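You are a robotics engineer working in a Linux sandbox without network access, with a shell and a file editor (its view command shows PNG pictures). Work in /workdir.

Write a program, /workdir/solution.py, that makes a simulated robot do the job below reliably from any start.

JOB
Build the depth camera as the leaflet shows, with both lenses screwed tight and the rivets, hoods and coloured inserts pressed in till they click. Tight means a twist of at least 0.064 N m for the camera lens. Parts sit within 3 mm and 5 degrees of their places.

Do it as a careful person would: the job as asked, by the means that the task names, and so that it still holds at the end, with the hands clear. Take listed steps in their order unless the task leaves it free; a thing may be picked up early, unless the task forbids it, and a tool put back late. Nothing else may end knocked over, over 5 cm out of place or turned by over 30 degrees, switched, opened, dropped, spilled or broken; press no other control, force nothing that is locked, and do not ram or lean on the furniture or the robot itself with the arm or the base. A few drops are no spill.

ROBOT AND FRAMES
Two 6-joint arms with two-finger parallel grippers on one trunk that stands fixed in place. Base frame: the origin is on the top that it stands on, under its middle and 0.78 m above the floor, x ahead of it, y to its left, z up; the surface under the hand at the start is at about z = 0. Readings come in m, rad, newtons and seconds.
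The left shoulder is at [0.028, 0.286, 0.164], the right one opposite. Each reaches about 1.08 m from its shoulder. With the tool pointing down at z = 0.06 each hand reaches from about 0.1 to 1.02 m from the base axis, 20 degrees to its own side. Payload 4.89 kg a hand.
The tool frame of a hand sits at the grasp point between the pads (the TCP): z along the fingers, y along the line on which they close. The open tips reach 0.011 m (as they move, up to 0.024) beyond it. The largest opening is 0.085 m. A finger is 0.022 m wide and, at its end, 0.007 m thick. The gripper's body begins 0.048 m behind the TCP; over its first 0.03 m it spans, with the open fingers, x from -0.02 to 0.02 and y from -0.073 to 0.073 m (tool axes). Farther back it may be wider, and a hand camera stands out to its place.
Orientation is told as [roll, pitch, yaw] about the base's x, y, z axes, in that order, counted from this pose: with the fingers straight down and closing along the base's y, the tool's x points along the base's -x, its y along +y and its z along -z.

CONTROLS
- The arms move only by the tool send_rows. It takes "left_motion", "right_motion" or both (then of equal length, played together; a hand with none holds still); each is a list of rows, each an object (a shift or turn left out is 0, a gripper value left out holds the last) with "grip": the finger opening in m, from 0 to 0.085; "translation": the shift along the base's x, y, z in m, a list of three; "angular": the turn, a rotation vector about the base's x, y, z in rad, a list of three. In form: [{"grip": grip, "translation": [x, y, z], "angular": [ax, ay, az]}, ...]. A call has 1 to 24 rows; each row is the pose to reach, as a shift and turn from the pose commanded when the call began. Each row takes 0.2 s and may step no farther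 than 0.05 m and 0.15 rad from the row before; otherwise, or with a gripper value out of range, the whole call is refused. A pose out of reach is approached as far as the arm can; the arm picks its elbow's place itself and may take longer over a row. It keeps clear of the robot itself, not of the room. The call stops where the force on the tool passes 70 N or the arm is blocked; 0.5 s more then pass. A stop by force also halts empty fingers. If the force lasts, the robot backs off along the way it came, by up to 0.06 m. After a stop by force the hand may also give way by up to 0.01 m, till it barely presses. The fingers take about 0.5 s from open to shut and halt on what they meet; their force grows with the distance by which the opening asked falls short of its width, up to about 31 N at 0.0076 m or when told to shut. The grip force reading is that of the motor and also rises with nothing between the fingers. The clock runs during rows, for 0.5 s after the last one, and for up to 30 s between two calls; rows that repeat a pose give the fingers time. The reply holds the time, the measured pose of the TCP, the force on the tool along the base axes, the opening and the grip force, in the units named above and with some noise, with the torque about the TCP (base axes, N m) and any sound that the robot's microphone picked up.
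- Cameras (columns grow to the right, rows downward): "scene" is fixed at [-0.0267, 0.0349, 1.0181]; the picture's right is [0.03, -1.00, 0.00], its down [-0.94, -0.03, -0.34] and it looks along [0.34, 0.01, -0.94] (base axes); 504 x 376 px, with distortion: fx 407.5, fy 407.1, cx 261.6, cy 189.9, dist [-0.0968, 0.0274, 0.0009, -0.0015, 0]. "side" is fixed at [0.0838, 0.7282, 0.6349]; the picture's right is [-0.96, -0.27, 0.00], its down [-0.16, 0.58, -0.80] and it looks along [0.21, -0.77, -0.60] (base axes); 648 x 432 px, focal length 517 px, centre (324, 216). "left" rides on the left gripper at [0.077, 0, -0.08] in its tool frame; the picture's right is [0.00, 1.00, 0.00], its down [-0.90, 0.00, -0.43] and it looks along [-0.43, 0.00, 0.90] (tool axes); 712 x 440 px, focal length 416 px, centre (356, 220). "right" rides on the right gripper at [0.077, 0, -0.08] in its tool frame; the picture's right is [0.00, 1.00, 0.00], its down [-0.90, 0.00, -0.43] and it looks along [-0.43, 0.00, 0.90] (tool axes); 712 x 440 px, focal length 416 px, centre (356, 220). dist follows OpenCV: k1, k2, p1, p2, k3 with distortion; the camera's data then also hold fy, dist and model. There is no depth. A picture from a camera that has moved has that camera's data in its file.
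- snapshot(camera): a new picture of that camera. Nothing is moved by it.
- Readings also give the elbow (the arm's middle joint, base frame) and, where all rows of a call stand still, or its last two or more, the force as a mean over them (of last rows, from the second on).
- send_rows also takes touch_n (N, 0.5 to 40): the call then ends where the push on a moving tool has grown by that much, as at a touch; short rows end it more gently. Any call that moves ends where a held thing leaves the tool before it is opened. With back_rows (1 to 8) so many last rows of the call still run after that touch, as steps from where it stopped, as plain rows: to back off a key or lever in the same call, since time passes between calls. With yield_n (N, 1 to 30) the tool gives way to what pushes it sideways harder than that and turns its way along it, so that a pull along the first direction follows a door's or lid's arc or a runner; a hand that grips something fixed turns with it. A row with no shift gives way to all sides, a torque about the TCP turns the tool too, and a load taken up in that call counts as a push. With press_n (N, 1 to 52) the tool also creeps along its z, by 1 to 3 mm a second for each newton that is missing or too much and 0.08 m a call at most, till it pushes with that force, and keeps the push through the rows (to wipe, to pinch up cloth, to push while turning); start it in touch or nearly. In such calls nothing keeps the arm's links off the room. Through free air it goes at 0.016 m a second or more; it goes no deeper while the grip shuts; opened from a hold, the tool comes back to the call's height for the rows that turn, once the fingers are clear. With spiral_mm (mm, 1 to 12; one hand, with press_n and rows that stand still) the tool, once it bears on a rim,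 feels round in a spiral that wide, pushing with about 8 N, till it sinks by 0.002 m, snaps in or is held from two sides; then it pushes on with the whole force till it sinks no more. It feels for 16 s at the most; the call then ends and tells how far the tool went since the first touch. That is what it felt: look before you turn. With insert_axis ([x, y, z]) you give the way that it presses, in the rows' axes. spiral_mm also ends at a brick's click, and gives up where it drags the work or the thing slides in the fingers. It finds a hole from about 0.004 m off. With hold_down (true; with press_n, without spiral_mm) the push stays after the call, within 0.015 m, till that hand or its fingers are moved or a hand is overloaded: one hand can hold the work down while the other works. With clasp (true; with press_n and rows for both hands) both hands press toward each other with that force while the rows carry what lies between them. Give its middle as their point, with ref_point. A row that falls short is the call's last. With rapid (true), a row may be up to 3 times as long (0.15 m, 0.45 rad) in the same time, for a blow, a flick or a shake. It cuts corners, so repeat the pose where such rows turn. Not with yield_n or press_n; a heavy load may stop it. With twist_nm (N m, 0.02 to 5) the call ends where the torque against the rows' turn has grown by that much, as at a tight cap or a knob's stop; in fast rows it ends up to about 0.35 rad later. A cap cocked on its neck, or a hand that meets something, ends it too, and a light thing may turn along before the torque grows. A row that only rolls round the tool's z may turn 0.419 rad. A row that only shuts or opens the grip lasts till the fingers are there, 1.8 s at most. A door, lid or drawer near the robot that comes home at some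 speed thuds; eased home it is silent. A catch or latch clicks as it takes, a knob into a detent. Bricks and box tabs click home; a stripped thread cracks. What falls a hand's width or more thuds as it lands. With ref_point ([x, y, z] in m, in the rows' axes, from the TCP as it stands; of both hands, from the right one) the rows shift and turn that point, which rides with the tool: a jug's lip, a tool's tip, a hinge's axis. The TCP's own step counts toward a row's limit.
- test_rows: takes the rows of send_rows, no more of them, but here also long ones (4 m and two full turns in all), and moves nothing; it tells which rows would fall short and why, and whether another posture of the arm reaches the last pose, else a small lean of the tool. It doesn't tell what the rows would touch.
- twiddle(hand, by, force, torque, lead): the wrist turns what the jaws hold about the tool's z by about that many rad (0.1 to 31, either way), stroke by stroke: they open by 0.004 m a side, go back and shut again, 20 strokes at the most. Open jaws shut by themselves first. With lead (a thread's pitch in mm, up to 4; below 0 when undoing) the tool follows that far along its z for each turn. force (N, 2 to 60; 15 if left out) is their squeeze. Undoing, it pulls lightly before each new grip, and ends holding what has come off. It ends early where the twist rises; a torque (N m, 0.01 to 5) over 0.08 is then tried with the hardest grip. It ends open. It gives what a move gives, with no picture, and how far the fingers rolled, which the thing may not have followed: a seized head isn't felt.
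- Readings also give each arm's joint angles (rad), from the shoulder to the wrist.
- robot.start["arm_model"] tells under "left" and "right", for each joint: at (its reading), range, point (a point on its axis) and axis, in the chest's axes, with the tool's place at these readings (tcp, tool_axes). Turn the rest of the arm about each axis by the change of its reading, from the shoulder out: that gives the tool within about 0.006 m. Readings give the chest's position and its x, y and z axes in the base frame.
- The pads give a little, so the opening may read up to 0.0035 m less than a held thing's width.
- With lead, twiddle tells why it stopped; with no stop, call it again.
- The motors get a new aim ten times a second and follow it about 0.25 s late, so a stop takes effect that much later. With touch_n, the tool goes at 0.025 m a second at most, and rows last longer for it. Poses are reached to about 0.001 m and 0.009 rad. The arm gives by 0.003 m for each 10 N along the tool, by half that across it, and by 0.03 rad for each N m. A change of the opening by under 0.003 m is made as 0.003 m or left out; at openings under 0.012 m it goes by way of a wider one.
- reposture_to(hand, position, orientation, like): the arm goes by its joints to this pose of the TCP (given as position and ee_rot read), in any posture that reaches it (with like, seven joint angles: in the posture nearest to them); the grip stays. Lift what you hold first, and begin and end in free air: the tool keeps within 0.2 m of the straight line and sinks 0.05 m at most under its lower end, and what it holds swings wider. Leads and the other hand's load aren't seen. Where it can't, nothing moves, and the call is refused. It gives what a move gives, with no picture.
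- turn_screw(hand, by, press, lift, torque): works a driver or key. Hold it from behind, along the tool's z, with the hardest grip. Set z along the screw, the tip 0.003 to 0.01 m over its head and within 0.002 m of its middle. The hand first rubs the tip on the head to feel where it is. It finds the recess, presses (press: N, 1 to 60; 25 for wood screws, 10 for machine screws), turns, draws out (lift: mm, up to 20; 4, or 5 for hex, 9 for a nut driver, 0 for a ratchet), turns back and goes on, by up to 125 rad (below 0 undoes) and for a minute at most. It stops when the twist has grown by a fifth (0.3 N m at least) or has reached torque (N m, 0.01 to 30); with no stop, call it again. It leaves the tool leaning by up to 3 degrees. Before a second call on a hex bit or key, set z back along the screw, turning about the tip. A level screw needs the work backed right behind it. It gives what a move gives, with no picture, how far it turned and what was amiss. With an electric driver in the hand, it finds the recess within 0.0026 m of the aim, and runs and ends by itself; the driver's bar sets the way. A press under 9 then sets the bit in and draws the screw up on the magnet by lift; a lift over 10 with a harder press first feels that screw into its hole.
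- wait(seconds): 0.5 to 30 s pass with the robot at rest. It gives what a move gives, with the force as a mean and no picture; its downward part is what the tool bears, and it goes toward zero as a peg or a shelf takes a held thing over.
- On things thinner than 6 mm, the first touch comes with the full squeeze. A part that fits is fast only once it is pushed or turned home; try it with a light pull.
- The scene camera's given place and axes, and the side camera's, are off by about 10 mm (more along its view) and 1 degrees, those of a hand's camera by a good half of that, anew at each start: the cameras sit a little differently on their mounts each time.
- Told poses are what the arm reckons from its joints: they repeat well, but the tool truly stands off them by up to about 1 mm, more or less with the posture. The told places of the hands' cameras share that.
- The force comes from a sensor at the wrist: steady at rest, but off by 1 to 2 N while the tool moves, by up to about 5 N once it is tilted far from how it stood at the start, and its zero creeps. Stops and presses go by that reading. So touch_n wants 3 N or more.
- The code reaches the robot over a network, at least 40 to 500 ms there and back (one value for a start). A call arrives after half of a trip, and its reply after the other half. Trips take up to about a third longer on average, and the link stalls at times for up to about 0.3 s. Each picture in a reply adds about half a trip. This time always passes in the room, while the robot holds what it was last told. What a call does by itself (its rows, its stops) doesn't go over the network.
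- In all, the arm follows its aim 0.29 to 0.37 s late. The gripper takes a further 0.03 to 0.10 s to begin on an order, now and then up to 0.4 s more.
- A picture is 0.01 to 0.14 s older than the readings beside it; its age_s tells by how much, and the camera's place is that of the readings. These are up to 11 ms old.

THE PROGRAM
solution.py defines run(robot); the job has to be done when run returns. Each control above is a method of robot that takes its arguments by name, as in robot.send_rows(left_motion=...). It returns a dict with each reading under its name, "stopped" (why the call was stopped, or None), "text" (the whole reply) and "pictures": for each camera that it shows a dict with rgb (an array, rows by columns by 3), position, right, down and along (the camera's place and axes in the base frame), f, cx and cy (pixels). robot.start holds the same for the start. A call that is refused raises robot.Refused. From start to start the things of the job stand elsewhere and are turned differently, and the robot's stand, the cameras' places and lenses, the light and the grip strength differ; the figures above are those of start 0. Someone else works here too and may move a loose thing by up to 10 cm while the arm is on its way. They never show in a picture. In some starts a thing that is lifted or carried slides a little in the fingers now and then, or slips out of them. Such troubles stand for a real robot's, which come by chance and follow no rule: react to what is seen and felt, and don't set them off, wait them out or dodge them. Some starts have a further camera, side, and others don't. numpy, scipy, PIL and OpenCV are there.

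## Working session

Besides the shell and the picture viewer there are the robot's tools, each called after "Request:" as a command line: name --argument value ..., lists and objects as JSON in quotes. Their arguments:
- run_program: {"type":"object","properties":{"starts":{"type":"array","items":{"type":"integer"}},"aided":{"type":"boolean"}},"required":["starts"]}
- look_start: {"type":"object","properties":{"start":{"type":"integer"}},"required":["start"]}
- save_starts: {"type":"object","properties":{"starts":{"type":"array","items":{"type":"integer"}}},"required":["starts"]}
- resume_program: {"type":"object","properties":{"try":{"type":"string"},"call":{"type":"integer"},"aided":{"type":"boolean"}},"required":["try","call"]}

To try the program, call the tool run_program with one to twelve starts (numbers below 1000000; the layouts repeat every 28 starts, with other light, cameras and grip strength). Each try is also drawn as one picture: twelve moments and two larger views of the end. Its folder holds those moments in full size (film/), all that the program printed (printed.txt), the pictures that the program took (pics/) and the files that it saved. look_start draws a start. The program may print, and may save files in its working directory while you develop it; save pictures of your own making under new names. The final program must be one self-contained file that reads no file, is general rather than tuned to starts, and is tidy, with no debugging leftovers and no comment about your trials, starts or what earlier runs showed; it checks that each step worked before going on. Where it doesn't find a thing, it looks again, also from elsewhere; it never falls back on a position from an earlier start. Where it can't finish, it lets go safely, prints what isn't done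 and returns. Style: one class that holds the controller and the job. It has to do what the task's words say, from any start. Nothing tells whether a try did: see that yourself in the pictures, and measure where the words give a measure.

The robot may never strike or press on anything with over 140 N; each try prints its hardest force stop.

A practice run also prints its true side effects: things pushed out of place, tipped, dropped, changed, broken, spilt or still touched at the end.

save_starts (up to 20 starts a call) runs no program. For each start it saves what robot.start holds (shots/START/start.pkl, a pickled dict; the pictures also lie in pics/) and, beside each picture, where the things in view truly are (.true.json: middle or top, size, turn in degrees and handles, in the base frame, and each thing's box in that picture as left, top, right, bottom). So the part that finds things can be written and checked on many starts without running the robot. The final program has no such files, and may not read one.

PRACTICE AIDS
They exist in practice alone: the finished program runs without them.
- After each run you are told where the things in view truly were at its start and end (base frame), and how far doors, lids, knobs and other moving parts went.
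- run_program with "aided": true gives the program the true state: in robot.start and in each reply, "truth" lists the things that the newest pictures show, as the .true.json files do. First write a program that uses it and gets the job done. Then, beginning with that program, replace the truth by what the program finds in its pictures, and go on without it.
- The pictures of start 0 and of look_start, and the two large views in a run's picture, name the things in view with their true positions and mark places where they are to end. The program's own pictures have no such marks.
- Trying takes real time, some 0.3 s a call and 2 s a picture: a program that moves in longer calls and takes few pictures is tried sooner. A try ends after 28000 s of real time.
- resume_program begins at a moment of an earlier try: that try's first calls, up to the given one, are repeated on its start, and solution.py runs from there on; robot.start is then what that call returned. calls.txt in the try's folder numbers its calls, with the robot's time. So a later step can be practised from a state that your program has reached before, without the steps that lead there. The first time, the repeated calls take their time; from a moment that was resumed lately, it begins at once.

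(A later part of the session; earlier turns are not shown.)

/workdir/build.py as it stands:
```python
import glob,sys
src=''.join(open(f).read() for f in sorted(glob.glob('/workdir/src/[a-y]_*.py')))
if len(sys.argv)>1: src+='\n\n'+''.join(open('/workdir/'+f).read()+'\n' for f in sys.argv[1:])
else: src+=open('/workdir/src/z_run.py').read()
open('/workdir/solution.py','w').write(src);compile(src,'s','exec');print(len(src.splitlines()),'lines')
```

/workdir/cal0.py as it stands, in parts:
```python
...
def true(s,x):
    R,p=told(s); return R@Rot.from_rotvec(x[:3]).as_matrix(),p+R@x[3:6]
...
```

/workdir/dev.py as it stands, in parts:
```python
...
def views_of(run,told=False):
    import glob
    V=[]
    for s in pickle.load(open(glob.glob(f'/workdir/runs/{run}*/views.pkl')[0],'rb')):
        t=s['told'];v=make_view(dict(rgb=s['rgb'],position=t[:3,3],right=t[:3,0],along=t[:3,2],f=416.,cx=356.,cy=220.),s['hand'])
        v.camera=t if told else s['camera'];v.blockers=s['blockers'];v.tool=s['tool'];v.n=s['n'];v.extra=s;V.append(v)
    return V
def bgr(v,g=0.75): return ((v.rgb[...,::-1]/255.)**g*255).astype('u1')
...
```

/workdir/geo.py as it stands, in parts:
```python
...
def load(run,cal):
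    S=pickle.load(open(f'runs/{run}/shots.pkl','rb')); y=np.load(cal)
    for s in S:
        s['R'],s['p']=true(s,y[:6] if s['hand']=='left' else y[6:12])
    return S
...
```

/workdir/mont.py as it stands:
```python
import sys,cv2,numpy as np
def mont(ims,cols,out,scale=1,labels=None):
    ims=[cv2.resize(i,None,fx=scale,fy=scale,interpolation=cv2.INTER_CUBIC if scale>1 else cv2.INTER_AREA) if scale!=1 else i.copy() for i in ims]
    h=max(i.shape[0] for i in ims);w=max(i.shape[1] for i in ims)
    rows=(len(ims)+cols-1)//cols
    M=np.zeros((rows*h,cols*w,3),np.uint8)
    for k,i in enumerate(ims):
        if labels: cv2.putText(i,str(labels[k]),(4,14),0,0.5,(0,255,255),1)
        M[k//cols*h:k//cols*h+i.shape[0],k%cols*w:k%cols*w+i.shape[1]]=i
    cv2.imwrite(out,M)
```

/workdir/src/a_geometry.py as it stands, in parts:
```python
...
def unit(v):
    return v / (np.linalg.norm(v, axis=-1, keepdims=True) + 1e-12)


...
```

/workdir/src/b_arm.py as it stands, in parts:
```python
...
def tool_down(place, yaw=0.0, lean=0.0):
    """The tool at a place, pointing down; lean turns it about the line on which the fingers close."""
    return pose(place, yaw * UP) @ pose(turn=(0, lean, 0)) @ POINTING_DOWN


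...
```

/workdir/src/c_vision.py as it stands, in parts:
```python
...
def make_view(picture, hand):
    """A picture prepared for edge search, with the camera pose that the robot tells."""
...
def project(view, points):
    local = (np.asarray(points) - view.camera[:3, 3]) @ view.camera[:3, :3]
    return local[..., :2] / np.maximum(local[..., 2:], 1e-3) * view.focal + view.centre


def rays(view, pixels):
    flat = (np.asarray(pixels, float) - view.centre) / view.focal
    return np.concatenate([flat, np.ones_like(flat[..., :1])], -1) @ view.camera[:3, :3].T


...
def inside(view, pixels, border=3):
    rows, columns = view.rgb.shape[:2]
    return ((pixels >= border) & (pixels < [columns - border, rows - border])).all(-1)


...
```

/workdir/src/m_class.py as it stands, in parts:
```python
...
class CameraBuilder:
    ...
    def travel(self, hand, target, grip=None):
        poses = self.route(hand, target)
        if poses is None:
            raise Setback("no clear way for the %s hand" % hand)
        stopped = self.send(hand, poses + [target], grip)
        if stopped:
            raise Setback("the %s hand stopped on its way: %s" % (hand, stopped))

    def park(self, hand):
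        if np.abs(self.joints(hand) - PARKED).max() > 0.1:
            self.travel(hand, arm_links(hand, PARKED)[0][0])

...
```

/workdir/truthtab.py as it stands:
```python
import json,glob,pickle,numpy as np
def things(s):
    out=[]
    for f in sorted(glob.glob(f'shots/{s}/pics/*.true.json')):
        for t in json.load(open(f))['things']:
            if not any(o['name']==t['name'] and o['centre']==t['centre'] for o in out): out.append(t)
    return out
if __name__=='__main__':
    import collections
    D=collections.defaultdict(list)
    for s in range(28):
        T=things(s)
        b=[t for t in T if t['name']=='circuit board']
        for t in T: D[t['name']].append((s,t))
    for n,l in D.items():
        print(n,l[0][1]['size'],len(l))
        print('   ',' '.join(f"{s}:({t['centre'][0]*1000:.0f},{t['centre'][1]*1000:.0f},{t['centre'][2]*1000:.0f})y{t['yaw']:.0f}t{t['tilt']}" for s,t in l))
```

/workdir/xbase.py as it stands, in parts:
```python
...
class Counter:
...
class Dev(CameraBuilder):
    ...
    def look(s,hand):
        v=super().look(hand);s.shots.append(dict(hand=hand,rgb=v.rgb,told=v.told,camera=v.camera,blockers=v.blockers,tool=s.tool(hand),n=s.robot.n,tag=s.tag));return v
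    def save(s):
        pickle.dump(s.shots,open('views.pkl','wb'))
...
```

View /workdir/runs/024_start1/film.png

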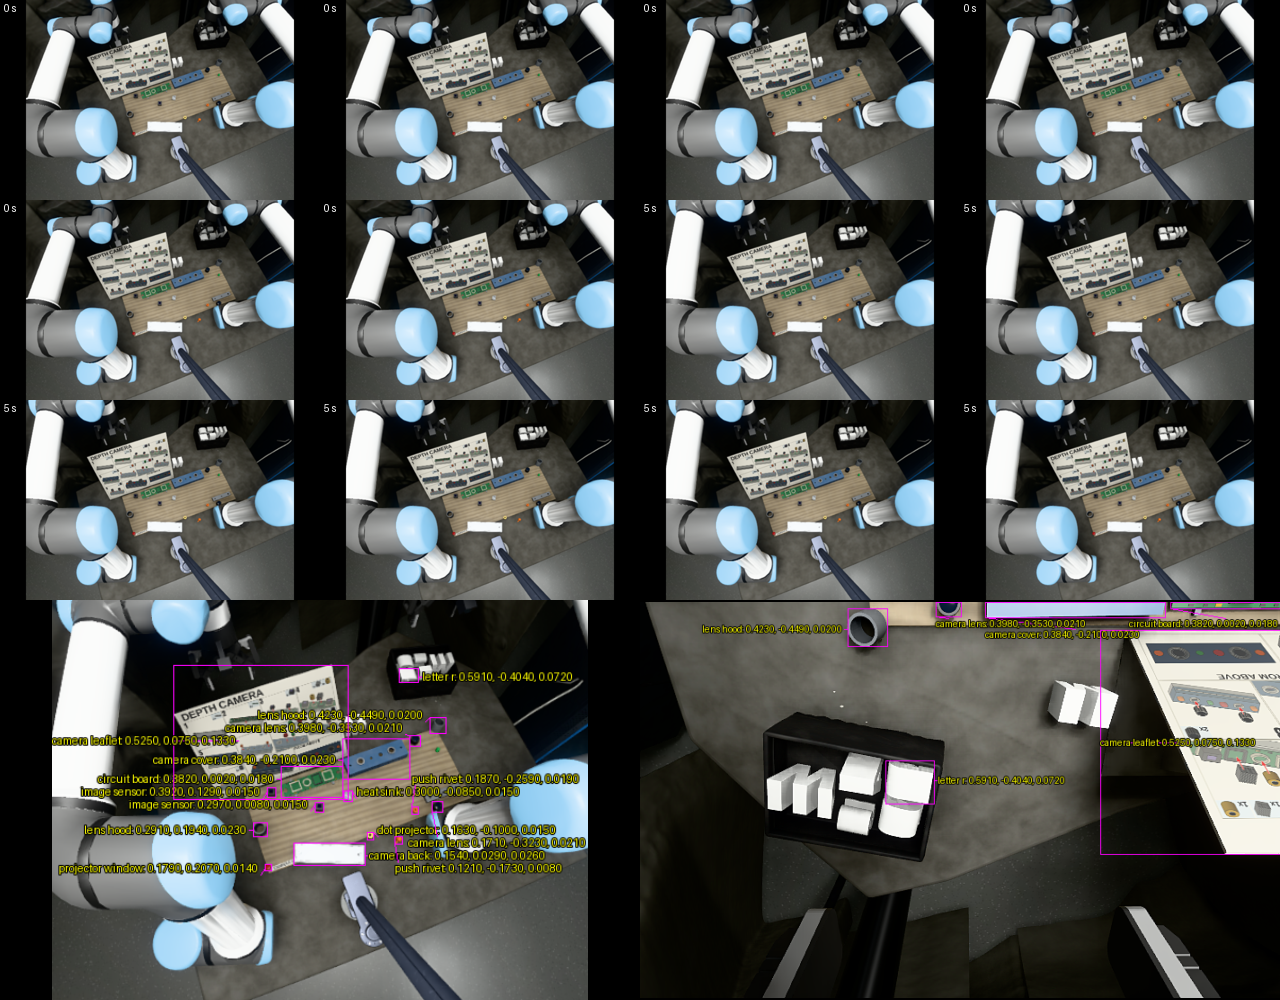

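```bash
cd /workdir; cat runs/024_start1/calls.txt; cat > t.py <<'E'
import pickle,numpy as np
np.set_printoptions(precision=2,suppress=True,linewidth=200)
for s in range(40):
    S=pickle.load(open(f'shots/{s}/start.pkl','rb'));P=S['pictures']
    print(s,'scene',np.array(P['scene']['position']),'side',np.array(P['side']['position']) if 'side' in P else None,'elbows',np.array(S['left_elbow']),np.array(S['right_elbow']))
E
python t.py
```

```text
1 1.4 s send_rows
2 3.3 s send_rows
3 4.4 s send_rows
0 scene [-0.03  0.03  1.02] side [0.08 0.73 0.63] elbows [0.09 0.41 0.59] [ 0.1  -0.41  0.59]
1 scene [0.02 0.08 0.99] side [ 0.81 -0.22  0.83] elbows [0.17 0.38 0.57] [ 0.   -0.41  0.58]
2 scene [0.28 0.23 1.05] side [0.09 0.66 0.66] elbows [0.12 0.39 0.58] [ 0.17 -0.44  0.57]
3 scene [-0.09 -0.02  0.83] side [ 0.85 -0.56  0.74] elbows [0.18 0.35 0.56] [ 0.   -0.37  0.58]
4 scene [0.04 0.01 1.02] side [0.04 0.66 0.68] elbows [0.1  0.4  0.59] [ 0.02 -0.41  0.59]
5 scene [-0.06  0.    1.11] side [ 0.88 -0.09  0.79] elbows [0.01 0.36 0.58] [ 0.1  -0.37  0.58]
6 scene [-0.03  0.05  0.99] side [ 0.75 -0.21  0.85] elbows [0.1  0.4  0.59] [ 0.04 -0.41  0.59]
7 scene [ 0.15 -0.04  1.41] side [0.05 0.82 0.61] elbows [0.05 0.41 0.59] [ 0.08 -0.41  0.59]
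8 scene [ 0.19 -0.35  1.09] side [0.04 0.67 0.63] elbows [0.13 0.37 0.58] [-0.04 -0.34  0.57]
9 scene [ 0.   -0.08  1.02] side [ 0.91 -0.18  0.72] elbows [0.14 0.4  0.58] [ 0.02 -0.42  0.59]
10 scene [-0.07  0.04  0.99] side [ 0.87 -0.02  0.82] elbows [0.07 0.41 0.59] [ 0.08 -0.41  0.59]
11 scene [-0.09  0.21  1.02] side [ 0.58 -0.62  0.65] elbows [-0.07  0.39  0.57] [ 0.14 -0.36  0.58]
12 scene [-0.01 -0.17  1.01] side [ 0.77 -0.05  0.89] elbows [0.12 0.39 0.58] [-0.02 -0.4   0.58]
13 scene [-0.04  0.01  0.98] side [0.27 0.72 0.69] elbows [0.06 0.41 0.59] [ 0.12 -0.4   0.58]
14 scene [ 0.06 -0.03  1.03] side [ 1.15 -0.23  0.98] elbows [0.02 0.42 0.59] [ 0.1  -0.4   0.59]
15 scene [ 0.01 -0.    1.06] side [ 0.11 -0.78  0.77] elbows [0.12 0.38 0.58] [ 0.07 -0.42  0.59]
16 scene [-0.1   0.01  0.83] side [ 0.84 -0.12  0.84] elbows [0.   0.41 0.59] [ 0.11 -0.41  0.59]
17 scene [ 0.27 -0.12  1.04] side [0.14 0.7  0.65] elbows [0.08 0.41 0.59] [ 0.17 -0.4   0.57]
18 scene [-0.13  0.12  1.33] side [0.06 0.66 0.66] elbows [0.09 0.41 0.59] [ 0.17 -0.41  0.57]
19 scene [-0.06  0.    0.98] side [ 1.03 -0.3   1.08] elbows [0.12 0.4  0.58] [ 0.08 -0.41  0.59]
20 scene [-0.06  0.06  0.99] side [ 0.8  -0.35  0.77] elbows [0.13 0.39 0.58] [ 0.02 -0.41  0.59]
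21 scene [-0.07 -0.04  0.99] side [0.14 0.74 0.63] elbows [0.12 0.41 0.58] [ 0.12 -0.41  0.58]
22 scene [0.38 0.33 1.03] side [0.01 0.76 0.71] elbows [-0.02  0.38  0.58] [ 0.21 -0.35  0.56]
23 scene [ 0.   -0.08  1.04] side [ 0.79 -0.12  0.88] elbows [0.12 0.39 0.58] [ 0.01 -0.41  0.59]
24 scene [ 0.06 -0.01  1.02] side [0.16 0.83 0.62] elbows [-0.03  0.41  0.58] [ 0.12 -0.39  0.58]
25 scene [-0.01  0.08  1.04] side [ 0.37 -0.64  0.76] elbows [-0.03  0.41  0.58] [ 0.11 -0.38  0.58]
26 scene [-0.06 -0.01  1.07] side [0.11 0.73 0.69] elbows [0.14 0.38 0.58] [ 0.14 -0.43  0.58]
27 scene [ 0.04 -0.26  0.99] side [0.08 0.65 0.61] elbows [0.13 0.39 0.58] [ 0.   -0.41  0.59]
28 scene [0.03 0.08 1.04] side [ 0.81 -0.01  0.87] elbows [0.07 0.41 0.59] [ 0.05 -0.41  0.59]
29 scene [-0.1  -0.07  0.99] side [ 0.76 -0.25  0.87] elbows [0.17 0.36 0.57] [ 0.   -0.41  0.59]
30 scene [ 0.05 -0.12  1.04] side [ 0.18 -0.9   1.11] elbows [0.11 0.4  0.58] [ 0.1  -0.41  0.59]
31 scene [ 0.03 -0.13  1.04] side [ 0.72 -0.41  0.85] elbows [0.14 0.35 0.57] [-0.05 -0.37  0.57]
32 scene [0.08 0.08 1.03] side [0.21 0.7  0.68] elbows [0.11 0.4  0.58] [ 0.06 -0.41  0.59]
33 scene [-0.08 -0.14  1.04] side [ 0.93 -0.13  0.7 ] elbows [-0.02  0.37  0.58] [ 0.1  -0.38  0.58]
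34 scene [ 0.99 -0.29  0.76] side [0.01 0.05 1.07] elbows [0.13 0.39 0.58] [ 0.12 -0.43  0.58]
35 scene [0.08 0.07 0.99] side [0.05 0.74 0.65] elbows [0.13 0.41 0.58] [ 0.07 -0.41  0.59]
36 scene [ 0.44 -0.12  1.07] side [0.04 0.72 0.51] elbows [0.21 0.34 0.55] [ 0.03 -0.4   0.59]
37 scene [-0.1   0.02  1.01] side [ 0.75 -0.07  0.92] elbows [0.07 0.41 0.59] [ 0.12 -0.41  0.58]
38 scene [ 0.14 -0.14  1.05] side [0.09 0.78 0.46] elbows [0.01 0.42 0.59] [ 0.06 -0.41  0.59]
39 scene [-0.1  -0.    0.82] side [ 0.87 -0.18  0.8 ] elbows [-0.01  0.37  0.58] [ 0.16 -0.37  0.57]
```

```bash
cd /workdir; cat > t.py <<'E'
from dev import *
S=pickle.load(open('shots/1/start.pkl','rb'))
for k in S:
    if 'position' in k or 'joint angles' in k: print(k,S[k])
mont([np.ascontiguousarray(((S['pictures'][k]['rgb'][...,::-1]/255.)**0.6*255).astype('u1')) for k in ('side','left','right','scene')],2,'view/a.png')
E
python t.py; ls runs/024_start1/film runs/024_start1/pics
```

```text
left_position [0.6002, 0.1108, 0.2603]
left_joint angles [0.302, 0.291, 0.0, 1.456, 1.747, 1.571, 0.302]
right_position [0.5025, -0.338, 0.2804]
right_joint angles [-0.119, -0.134, 0.0, 1.866, 1.73, 1.571, -0.119]
chest position [0.0, 0.0001, 0.1641]
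runs/024_start1/film:
00_0s.png
01_0s.png
02_0s.png
03_0s.png
04_0s.png
05_0s.png
06_5s.png
07_5s.png
08_5s.png
09_5s.png
10_5s.png
11_5s.png

runs/024_start1/pics:
000_left.json
000_left.png
000_right.json
000_right.png
000_scene.json
000_scene.png
000_side.json
000_side.png
```

View /workdir/view/a.png

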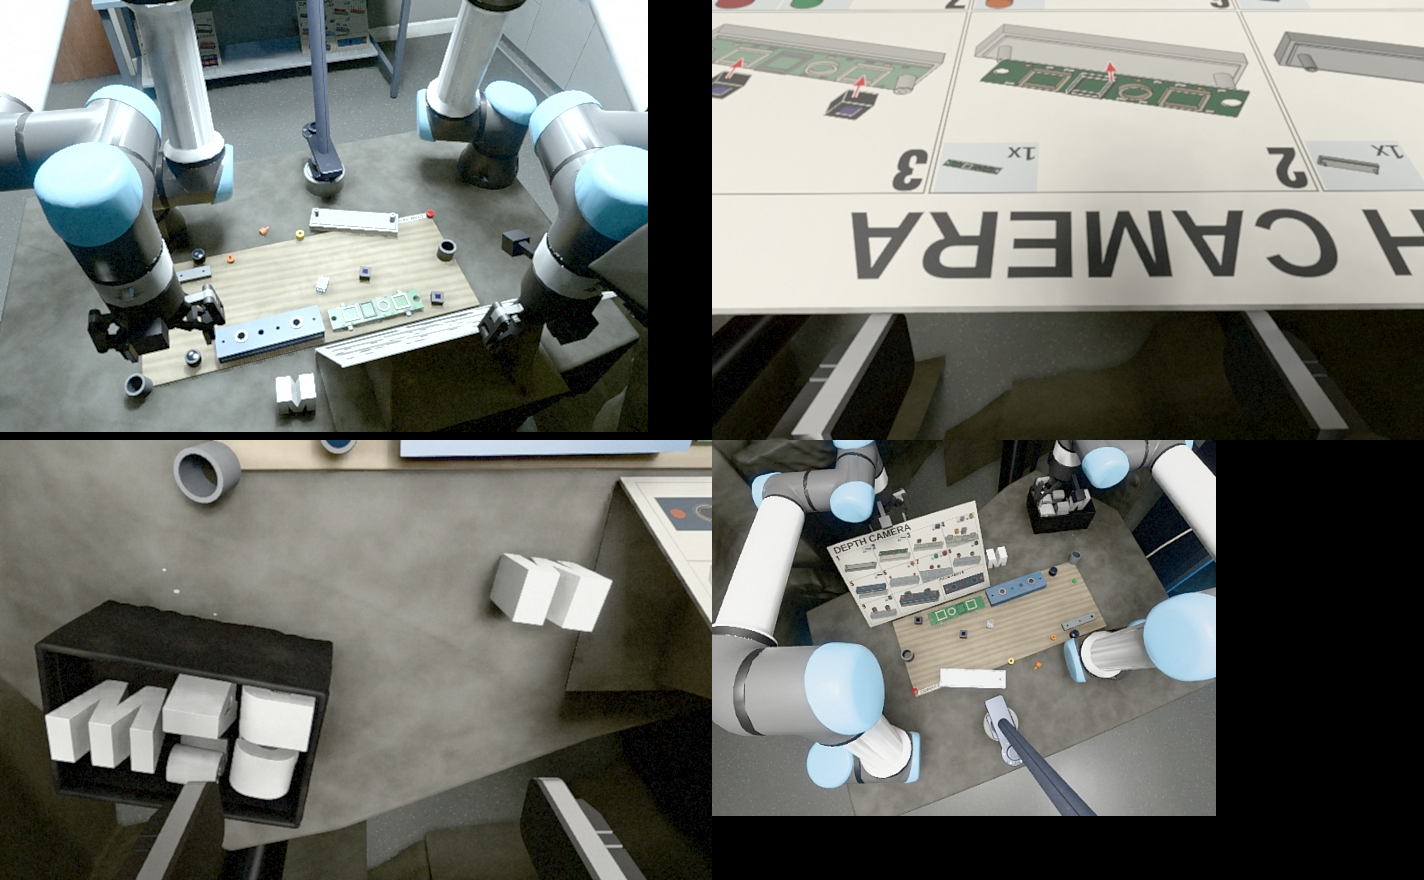

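```bash
cd /workdir; cat > t.py <<'E'
from dev import *
L=[(14,'side'),(19,'side'),(30,'side'),(15,'side'),(7,'scene'),(18,'scene'),(36,'side'),(38,'side'),(25,'side')]
ims=[np.ascontiguousarray(((pickle.load(open(f'shots/{s}/start.pkl','rb'))['pictures'][k]['rgb'][...,::-1]/255.)**0.5*255).astype('u1')) for s,k in L]
mont(ims,3,'view/a.png',1,L)
E
python t.py
```

```text
(no output)
```

View /workdir/view/a.png

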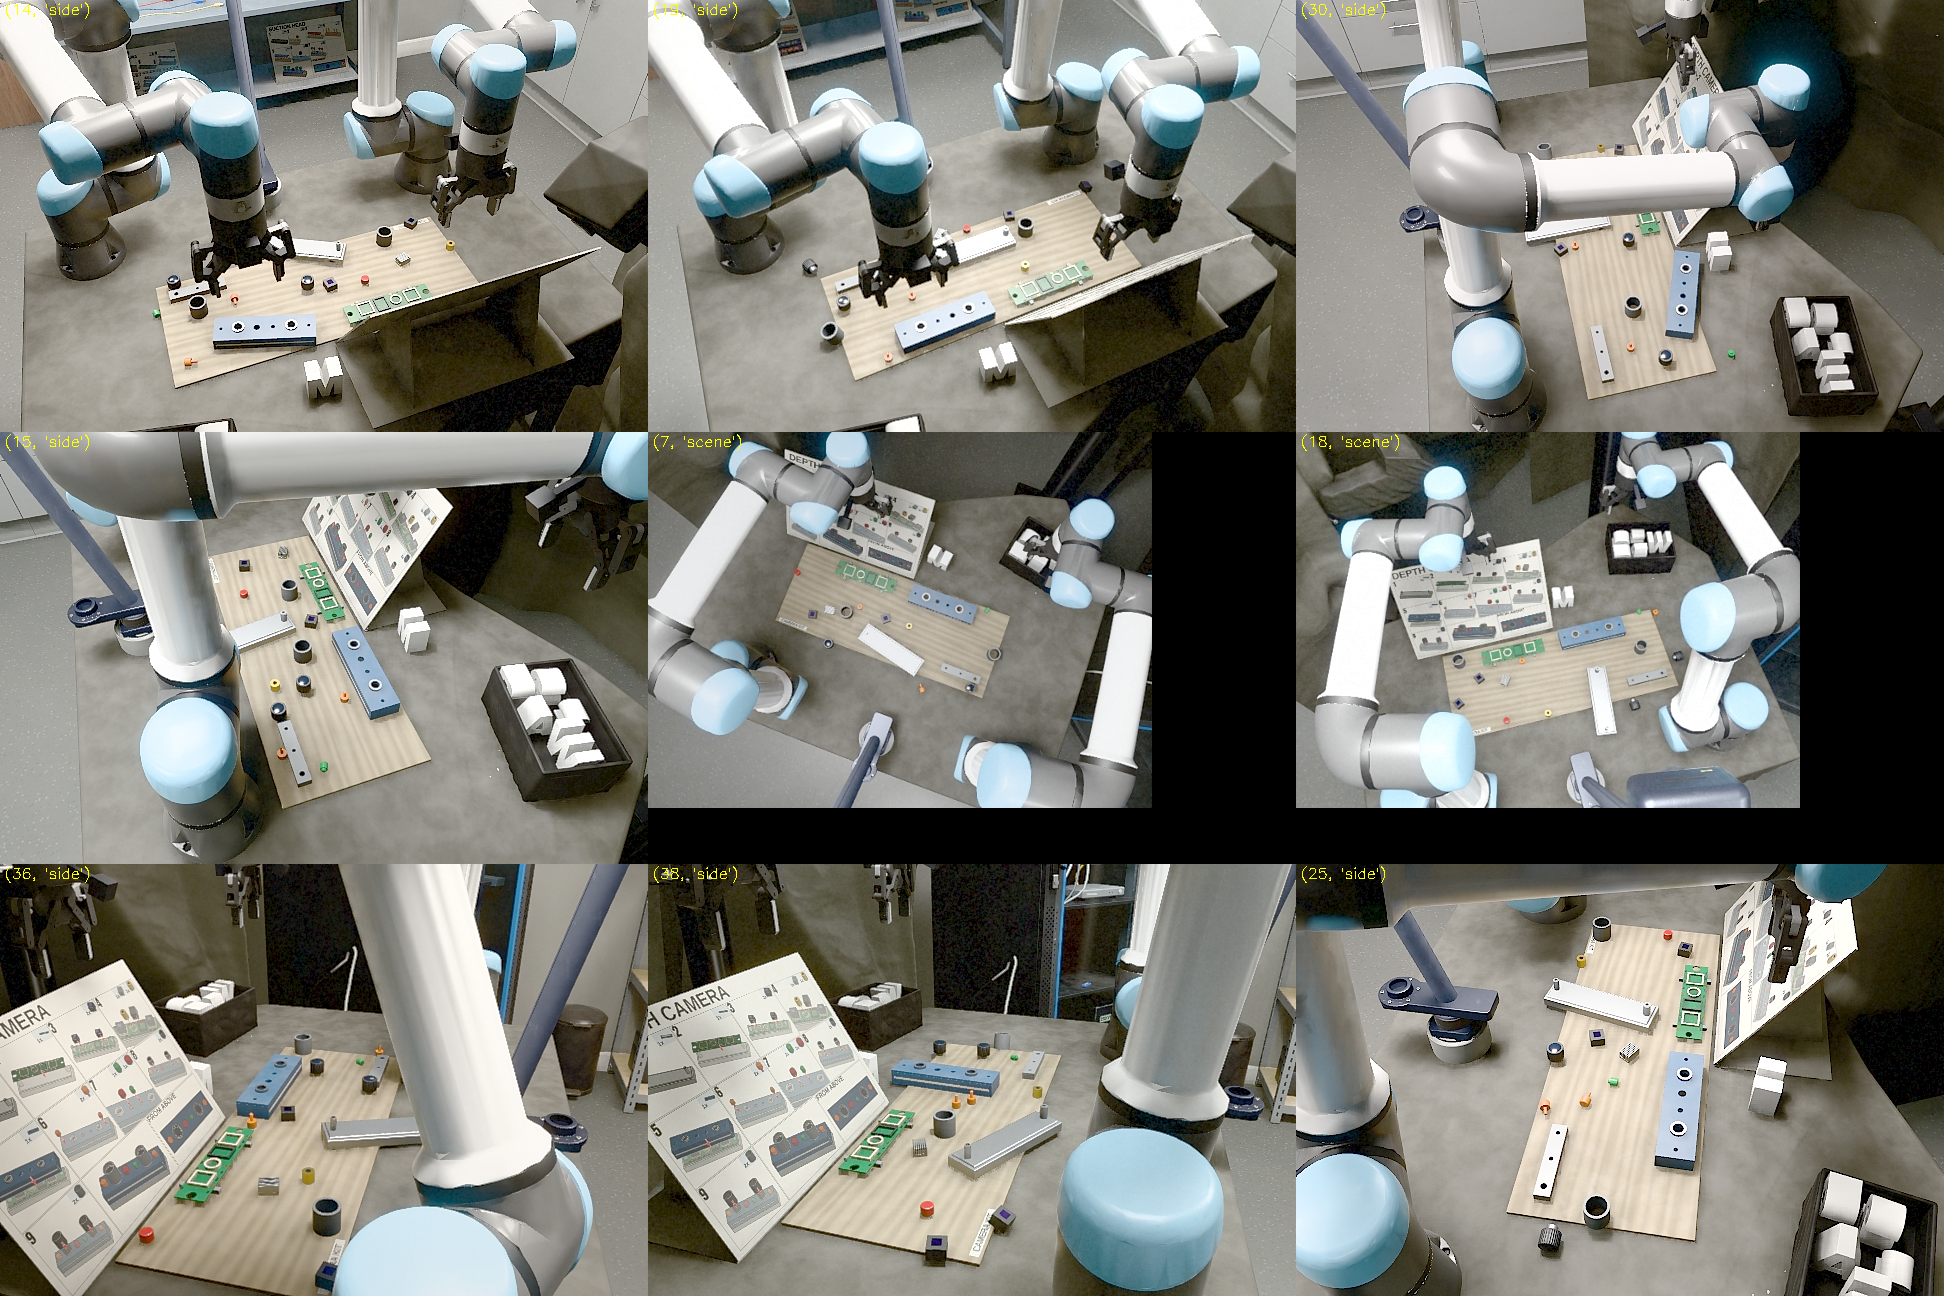

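```bash
cd /workdir; head -9 runs/024_start0/calls.txt; cat > x6.py <<'E'
def run(robot):
    b=Dev(Counter(robot))
    try:
        for h,P in (('left',[(0.25,0.35,0.55),(0.3,0.1,0.6),(0.3,0.5,0.4)]),('right',[(0.3,-0.35,0.55),(0.3,-0.1,0.45)])):
            for p in P:
                for lean in(-1.0,):
                    d=np.array([0.85,0.15,0.6])-p
                    T=tool_down(p,np.arctan2(d[1],d[0])*0.8,lean)
                    try: b.travel(h,T);b.look(h)
                    except Setback as e: print(e)
            b.park(h)
    finally: b.save()
E
python build.py xbase.py x6.py
```

```text
1 1.8 s send_rows
2 3.6 s send_rows
3 6.7 s send_rows
4 10.1 s send_rows
5 10.2 s snapshot
6 10.3 s snapshot
7 10.4 s snapshot
8 15.2 s send_rows
9 15.2 s snapshot
1024 lines
```

Request:
resume_program --try "024_start0" --call 6 --aided true

```text
start 0: the program ran to its end; ended at 33 s after 9 calls; force stops 0; side effects: none; picture: runs/025_start0/film.png
truly, at the start (base frame, m): camera back middle [0.244, 0.001, 0.026], turned -20.0 degrees; circuit board middle [0.432, 0.102, 0.018], turned -90.0 degrees; image sensor middle [0.439, 0.32, 0.013], turned 7.0 degrees; image sensor middle [0.344, 0.134, 0.015], turned -56.0 degrees; dot projector middle [0.192, 0.173, 0.009], turned -90.0 degrees; heat sink middle [0.232, 0.227, 0.015], turned 136.0 degrees; camera cover middle [0.476, -0.187, 0.023], turned 88.0 degrees; push rivet middle [0.423, -0.229, 0.019], turned -28.0 degrees; camera lens middle [0.287, -0.183, 0.021], turned -105.0 degrees; lens hood middle [0.22, 0.316, 0.021], turned -153.0 degrees; push rivet middle [0.373, -0.236, 0.019], turned -25.0 degrees; camera lens middle [0.464, -0.345, 0.021], turned 53.0 degrees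; lens hood middle [0.216, -0.31, 0.023], turned -29.0 degrees; projector window middle [0.326, 0.233, 0.014], turned 38.0 degrees; status lens middle [0.199, -0.183, 0.006], turned 121.0 degrees; letter r middle [0.641, -0.304, 0.072], turned -101.0 degrees
truly, at the end (base frame, m): camera back middle [0.244, 0.001, 0.026], turned -20.0 degrees; circuit board middle [0.432, 0.102, 0.018], turned -90.0 degrees; image sensor middle [0.439, 0.32, 0.013], turned 7.0 degrees; image sensor middle [0.344, 0.134, 0.015], turned -56.0 degrees; dot projector middle [0.192, 0.173, 0.009], turned -90.0 degrees; heat sink middle [0.232, 0.227, 0.015], turned 136.0 degrees; camera cover middle [0.476, -0.187, 0.023], turned 88.0 degrees; push rivet middle [0.423, -0.229, 0.019], turned -28.0 degrees; camera lens middle [0.287, -0.183, 0.021], turned -105.0 degrees; lens hood middle [0.22, 0.316, 0.021], turned -153.0 degrees; push rivet middle [0.373, -0.236, 0.019], turned -25.0 degrees; camera lens middle [0.464, -0.345, 0.021], turned 53.0 degrees; lens hood middle [0.216, -0.31, 0.023], turned -29.0 degrees; projector window middle [0.326, 0.233, 0.014], turned 38.0 degrees; status lens middle [0.199, -0.183, 0.006], turned 121.0 degrees
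no clear way for the left hand
no clear way for the right hand
```

```bash
cd /workdir; cat > t.py <<'E'
from dev import *
V=views_of('025')
for v in V: print(v.camera[:3,3],v.camera[:3,2])
mont([cv2.rotate(bgr(v,0.45),cv2.ROTATE_180) for v in V],3,'view/a.png',1,range(len(V)))
E
python t.py
```

```text
[0.19 0.09 0.58] [ 0.99  0.07 -0.13]
[0.2  0.55 0.38] [ 0.89 -0.43 -0.13]
[ 0.2  -0.14  0.43] [ 0.93  0.33 -0.13]
```

View /workdir/view/a.png

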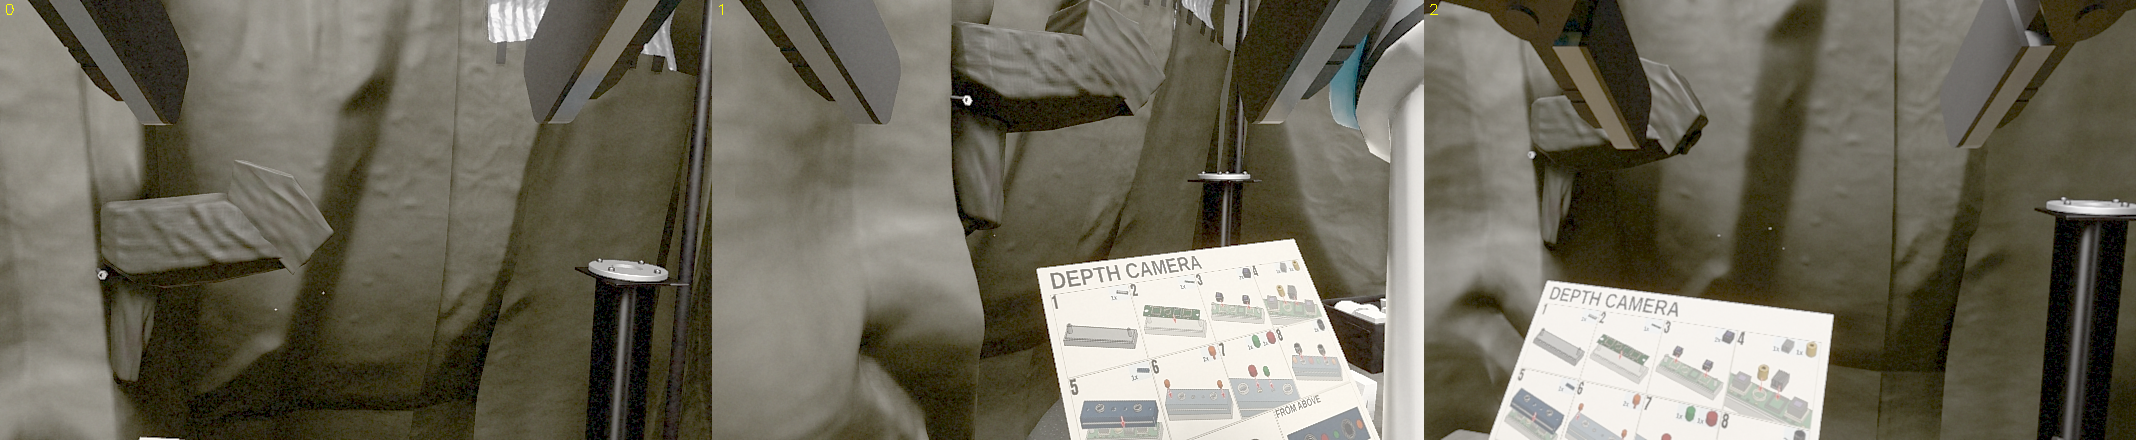

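```bash
cd /workdir; cat > t.py <<'E'
from dev import *
V=views_of('025')
F={'screw':[(102,274),(255,100),(107,155)],'tipR':[(332,234),(452,75),(282,118)],'tipB':[(293,274),(423,115),(262,154)],'tipT':[(235,160),None,(222,62)],'flange':[(628,270),(512,176),(668,206)],'strut':[(126,380),(273,229),(126,244)],'curtain edge':[(100,200),(240,30),(108,100)]}
for n,P in F.items():
    A=[];B=[]
    for v,p in zip(V,P):
        if p: d=unit(rays(v,[711-p[0],439-p[1]]));M=np.eye(3)-np.outer(d,d);A.append(M);B.append(M@v.camera[:3,3])
    c,r=np.linalg.lstsq(np.vstack(A),np.concatenate(B),rcond=None)[:2];print(n,c,'rel mat',c-[0.342,-0.018,0],np.sqrt(r))
for s in range(40):
    S=pickle.load(open(f'shots/{s}/start.pkl','rb'))
    from truthtab import things
    b=np.array([t for t in things(s) if t['name']=='circuit board'][0]['centre'])-[0.09,0.12,0.018]
    print(s,b[:2],np.array(S['left_position'])-b,np.array(S['right_position'])-b)
E
python t.py
```

```text
screw [0.68 0.44 0.45] rel mat [0.33 0.46 0.45] [0.01]
tipR [0.7  0.15 0.5 ] rel mat [0.36 0.17 0.5 ] [0.02]
tipB [0.71 0.2  0.45] rel mat [0.37 0.22 0.45] [0.02]
tipT [0.8  0.31 0.59] rel mat [0.46 0.33 0.59] [0.01]
flange [ 1.14 -0.44  0.35] rel mat [ 0.79 -0.42  0.35] [0.01]
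strut [0.68 0.42 0.31] rel mat [0.34 0.44 0.31] [0.01]
curtain edge [0.7  0.45 0.53] rel mat [0.36 0.47 0.53] [0.01]
0 [ 0.34 -0.02] [0.19 0.19 0.3 ] [ 0.24 -0.25  0.27]
1 [ 0.29 -0.12] [0.31 0.23 0.26] [ 0.21 -0.22  0.28]
2 [ 0.34 -0.12] [0.21 0.23 0.29] [ 0.33 -0.3   0.28]
3 [ 0.34 -0.12] [0.22 0.13 0.34] [ 0.14 -0.43  0.31]
4 [ 0.34 -0.02] [0.2  0.17 0.28] [ 0.18 -0.29  0.3 ]
5 [0.29 0.08] [0.14 0.54 0.28] [ 0.09 -0.03  0.32]
6 [ 0.29 -0.07] [0.25 0.21 0.33] [ 0.25 -0.23  0.33]
7 [0.34 0.08] [0.18 0.13 0.35] [ 0.22 -0.33  0.31]
8 [ 0.29 -0.07] [0.18 0.06 0.29] [ 0.14 -0.46  0.3 ]
9 [0.29 0.03] [0.31 0.17 0.29] [ 0.21 -0.29  0.26]
10 [ 0.34 -0.02] [0.21 0.31 0.25] [ 0.19 -0.16  0.33]
11 [0.24 0.02] [0.2  0.34 0.35] [ 0.24 -0.01  0.25]
12 [ 0.32 -0.14] [0.23 0.27 0.27] [ 0.17 -0.21  0.27]
13 [0.29 0.03] [0.23 0.18 0.26] [ 0.3  -0.24  0.32]
14 [0.34 0.03] [0.16 0.22 0.29] [ 0.2  -0.18  0.32]
15 [ 0.29 -0.12] [0.18 0.15 0.25] [ 0.29 -0.29  0.35]
16 [0.29 0.03] [0.19 0.25 0.27] [ 0.3  -0.28  0.33]
17 [ 0.34 -0.02] [0.19 0.2  0.33] [ 0.31 -0.22  0.28]
18 [ 0.34 -0.02] [0.2  0.18 0.36] [ 0.32 -0.27  0.29]
19 [0.34 0.03] [0.24 0.16 0.3 ] [ 0.19 -0.21  0.33]
20 [ 0.29 -0.07] [0.26 0.18 0.34] [ 0.21 -0.19  0.28]
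21 [ 0.34 -0.02] [0.27 0.28 0.31] [ 0.26 -0.23  0.34]
22 [0.29 0.08] [0.19 0.35 0.26] [ 0.32 -0.13  0.25]
23 [ 0.29 -0.07] [0.26 0.19 0.34] [ 0.22 -0.28  0.3 ]
24 [0.34 0.08] [0.13 0.22 0.31] [ 0.21 -0.21  0.29]
25 [0.29 0.03] [0.17 0.29 0.27] [ 0.18 -0.06  0.28]
26 [ 0.34 -0.02] [0.21 0.11 0.3 ] [ 0.31 -0.4   0.3 ]
27 [ 0.34 -0.07] [0.21 0.18 0.29] [ 0.16 -0.25  0.33]
28 [ 0.34 -0.02] [0.19 0.21 0.35] [ 0.17 -0.21  0.27]
29 [ 0.29 -0.12] [0.27 0.16 0.31] [ 0.21 -0.22  0.28]
30 [ 0.34 -0.12] [0.2  0.25 0.29] [ 0.23 -0.14  0.26]
31 [ 0.34 -0.12] [0.13 0.09 0.28] [ 0.11 -0.33  0.35]
32 [ 0.34 -0.02] [0.2  0.15 0.32] [ 0.22 -0.32  0.31]
33 [0.29 0.08] [0.18 0.42 0.31] [ 0.09 -0.04  0.34]
34 [ 0.29 -0.07] [0.26 0.17 0.31] [ 0.33 -0.36  0.27]
35 [0.34 0.08] [0.28 0.22 0.29] [ 0.18 -0.28  0.34]
36 [ 0.29 -0.07] [0.31 0.09 0.29] [ 0.23 -0.4   0.26]
37 [0.29 0.03] [0.24 0.16 0.36] [ 0.3  -0.25  0.34]
38 [ 0.34 -0.02] [0.16 0.28 0.36] [ 0.2  -0.24  0.3 ]
39 [0.24 0.02] [0.24 0.47 0.3 ] [ 0.32 -0.06  0.31]
```

```bash
cd /workdir; cat > t.py <<'E'
from dev import *
V=views_of('024_start3')
W=[v for v in V if v.extra['tag']!='cal']
mont([bgr(v,0.9) for v in W],3,'view/a.png',0.9,[v.hand+v.extra['tag'] for v in W])
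E
python t.py
```

```text
(no output)
```

View /workdir/view/a.png

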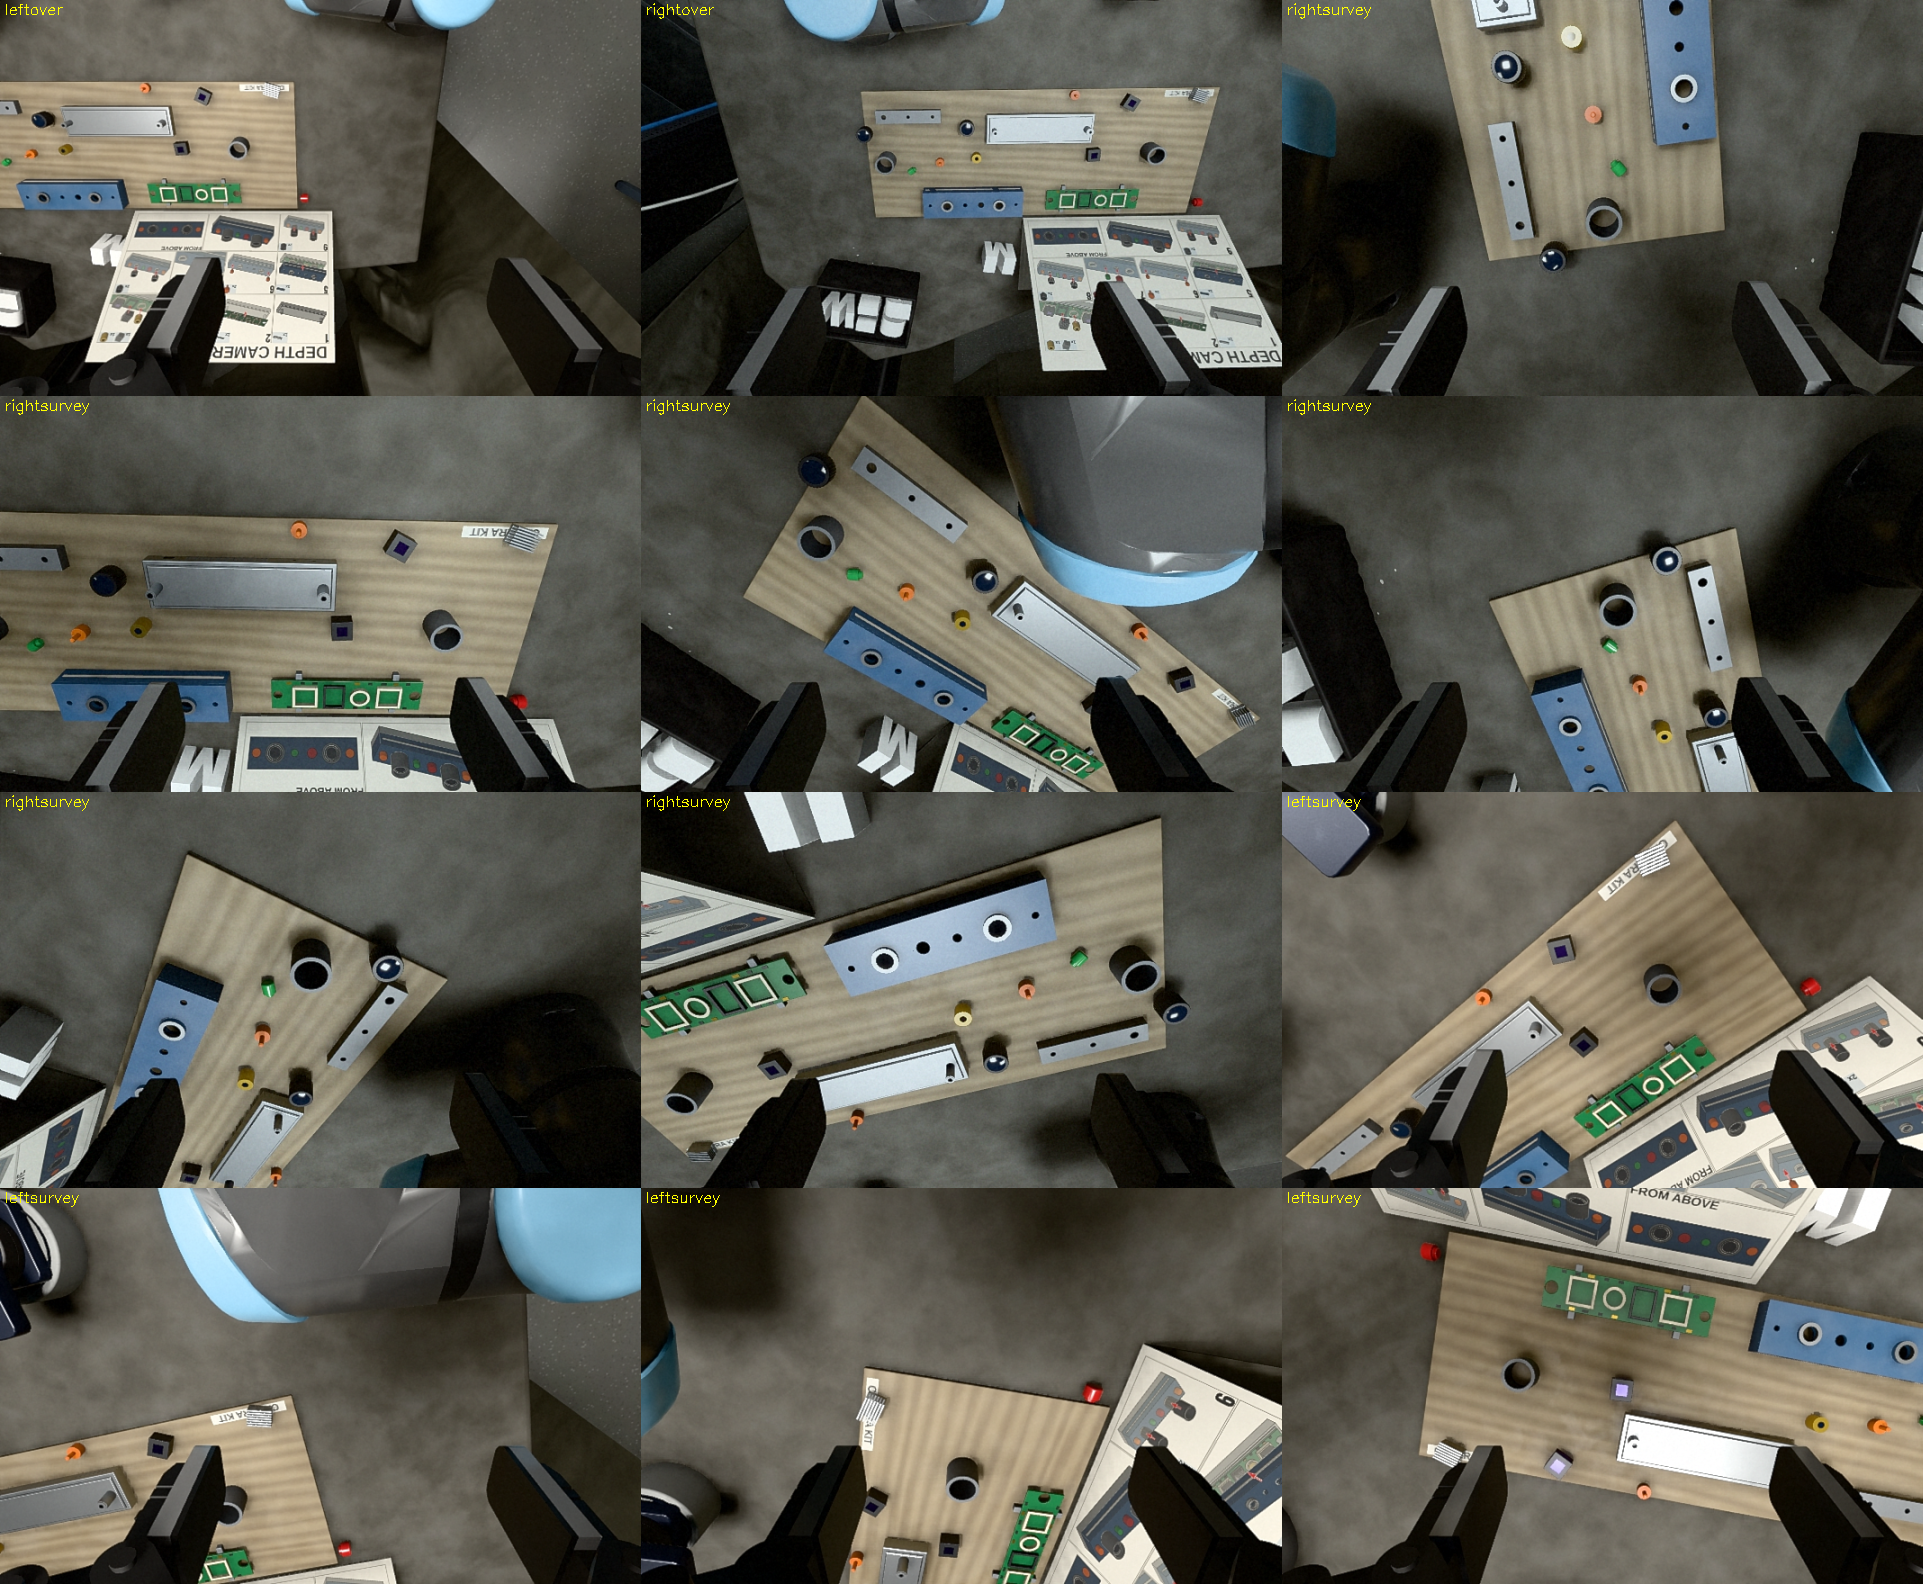

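```bash
cd /workdir; cat > t.py <<'E'
from truthtab import *
for s in range(28):
    T=things(s);out=[]
    for t in T:
        n=t['name'].split()[-1]
        if n in('board','leaflet') or 'letter' in t['name']: continue
        f=t['foot_top_z'][0]
        if (t['tilt']>2 and not(n=='rivet' and t['tilt']>177)) or f<0.004: out.append(f"{t['name'][:2] if n=='lens' else ''}{n[:4]}{t['tilt']}{'T' if f<0.004 else ''}")
    print(s,' '.join(out))
E
python t.py
```

```text
0 back1T sens24T proj90T cove11T hood15T stlens92T
1 back3T rive92T hood13T
2 back1T hood14T stlens180T
3 wind92T stlens92
4 wind92T stlens92T
5 back1T sens21T rive92T rive92T stlens92T
6 back1T sink18T stlens92
7 calens0T rive92T stlens92
8 back2T stlens92
9 back1T sens0T calens90T stlens92
10 sens19T hood15T stlens92
11 back9T sink15T rive92 rive92 calens0T stlens92
12 rive93T wind0T stlens92
13 sink22T rive92T calens90T rive92T stlens92
14 back4T rive92 rive92 stlens92T
15 back1T stlens92
16 sens29T cove7T rive92T hood18T stlens92
17 back4T proj90T sink25T rive93 rive92 stlens92
18 back1T calens90T rive180T calens90T stlens92
19 sens24T calens90T hood14T stlens92
20 back1T sens16T proj90T cove9T stlens92
21 back2T sens20T hood16T stlens92
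22 proj90T hood15T stlens92
23 sink25T calens0T calens90T wind92T stlens92
24 proj0T hood18T stlens92
25 back1T rive92 calens90T rive92 stlens92
26 back2T hood13T stlens92
27 back1T sink24T hood11T wind92T stlens92
```

```bash
cd /workdir; cat > t.py <<'E'
from dev import *
import json
cols={'push rivet':(0,140,255),'projector window':(0,0,255),'status lens':(0,255,0),'dot projector':(0,255,255),'camera cover':(255,100,0),'circuit board':(0,130,0),'camera back':(255,255,255),'heat sink':(180,180,180),'image sensor':(255,0,200),'camera lens':(120,60,60),'lens hood':(90,90,90),'mat':(120,180,220),'table':(60,90,90),'leaflet':(200,255,200)}
A=np.zeros((800,800,3),'u1');B=A.copy()
from truthtab import things
for s in range(40):
    S=pickle.load(open(f'shots/{s}/start.pkl','rb'));T=things(s)
    b=np.array([t for t in T if t['name']=='circuit board'][0]['centre'])
    T=T+[dict(name='mat',centre=b+[x,y,-0.012],n=1) for x,y in((-0.09,-0.1),(-0.05,0.05),(-0.12,0.1))]+[dict(name='table',centre=b+[x,y,-0.018]) for x,y in((0.1,-0.3),(-0.28,0.12),(-0.1,0.26))]+[dict(name='leaflet',centre=b+[0.185,-0.07,0.23])]
    for k in('side',):
        p=S['pictures'][k];v=make_view(p,k)
        for t in T:
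            if t['name'] not in cols: continue
            c=project(v,np.array(t['centre']))
            for u in json.load(open(f'shots/{s}/pics/000_{k}.true.json'))['things']:
                if u['centre']==list(t['centre']): c=np.array([u['box'][0]+u['box'][2],u['box'][1]+u['box'][3]])/2;break
            else:
                if t['name'] not in('mat','table','leaflet'): continue
            if not inside(v,c): continue
            r,g,bl=np.median(v.tone[int(c[1])-1:int(c[1])+2,int(c[0])-1:int(c[0])+2].reshape(-1,3),0)
            cv2.circle(A,(int(400+(r-g)*250),int(400-(bl-g)*250)),3,cols[t['name']],-1)
            cv2.circle(B,(int(400+(r-bl)*250),int(800-(g-3.2)*320)),3,cols[t['name']],-1)
for im in(A,B):
    for k in range(0,800,50): im[k,::5]=100;im[::5,k]=100
    im[400,::2]=200;im[::2,400]=200
mont([A,B],2,'view/a.png')
E
python t.py
```

```text
Traceback (most recent call last):
  File "/workdir/t.py", line 16, in <module>
    if u['centre']==list(t['centre']): c=np.array([u['box'][0]+u['box'][2],u['box'][1]+u['box'][3]])/2;break
                                                   ~^^^^^^^
KeyError: 'box'
```

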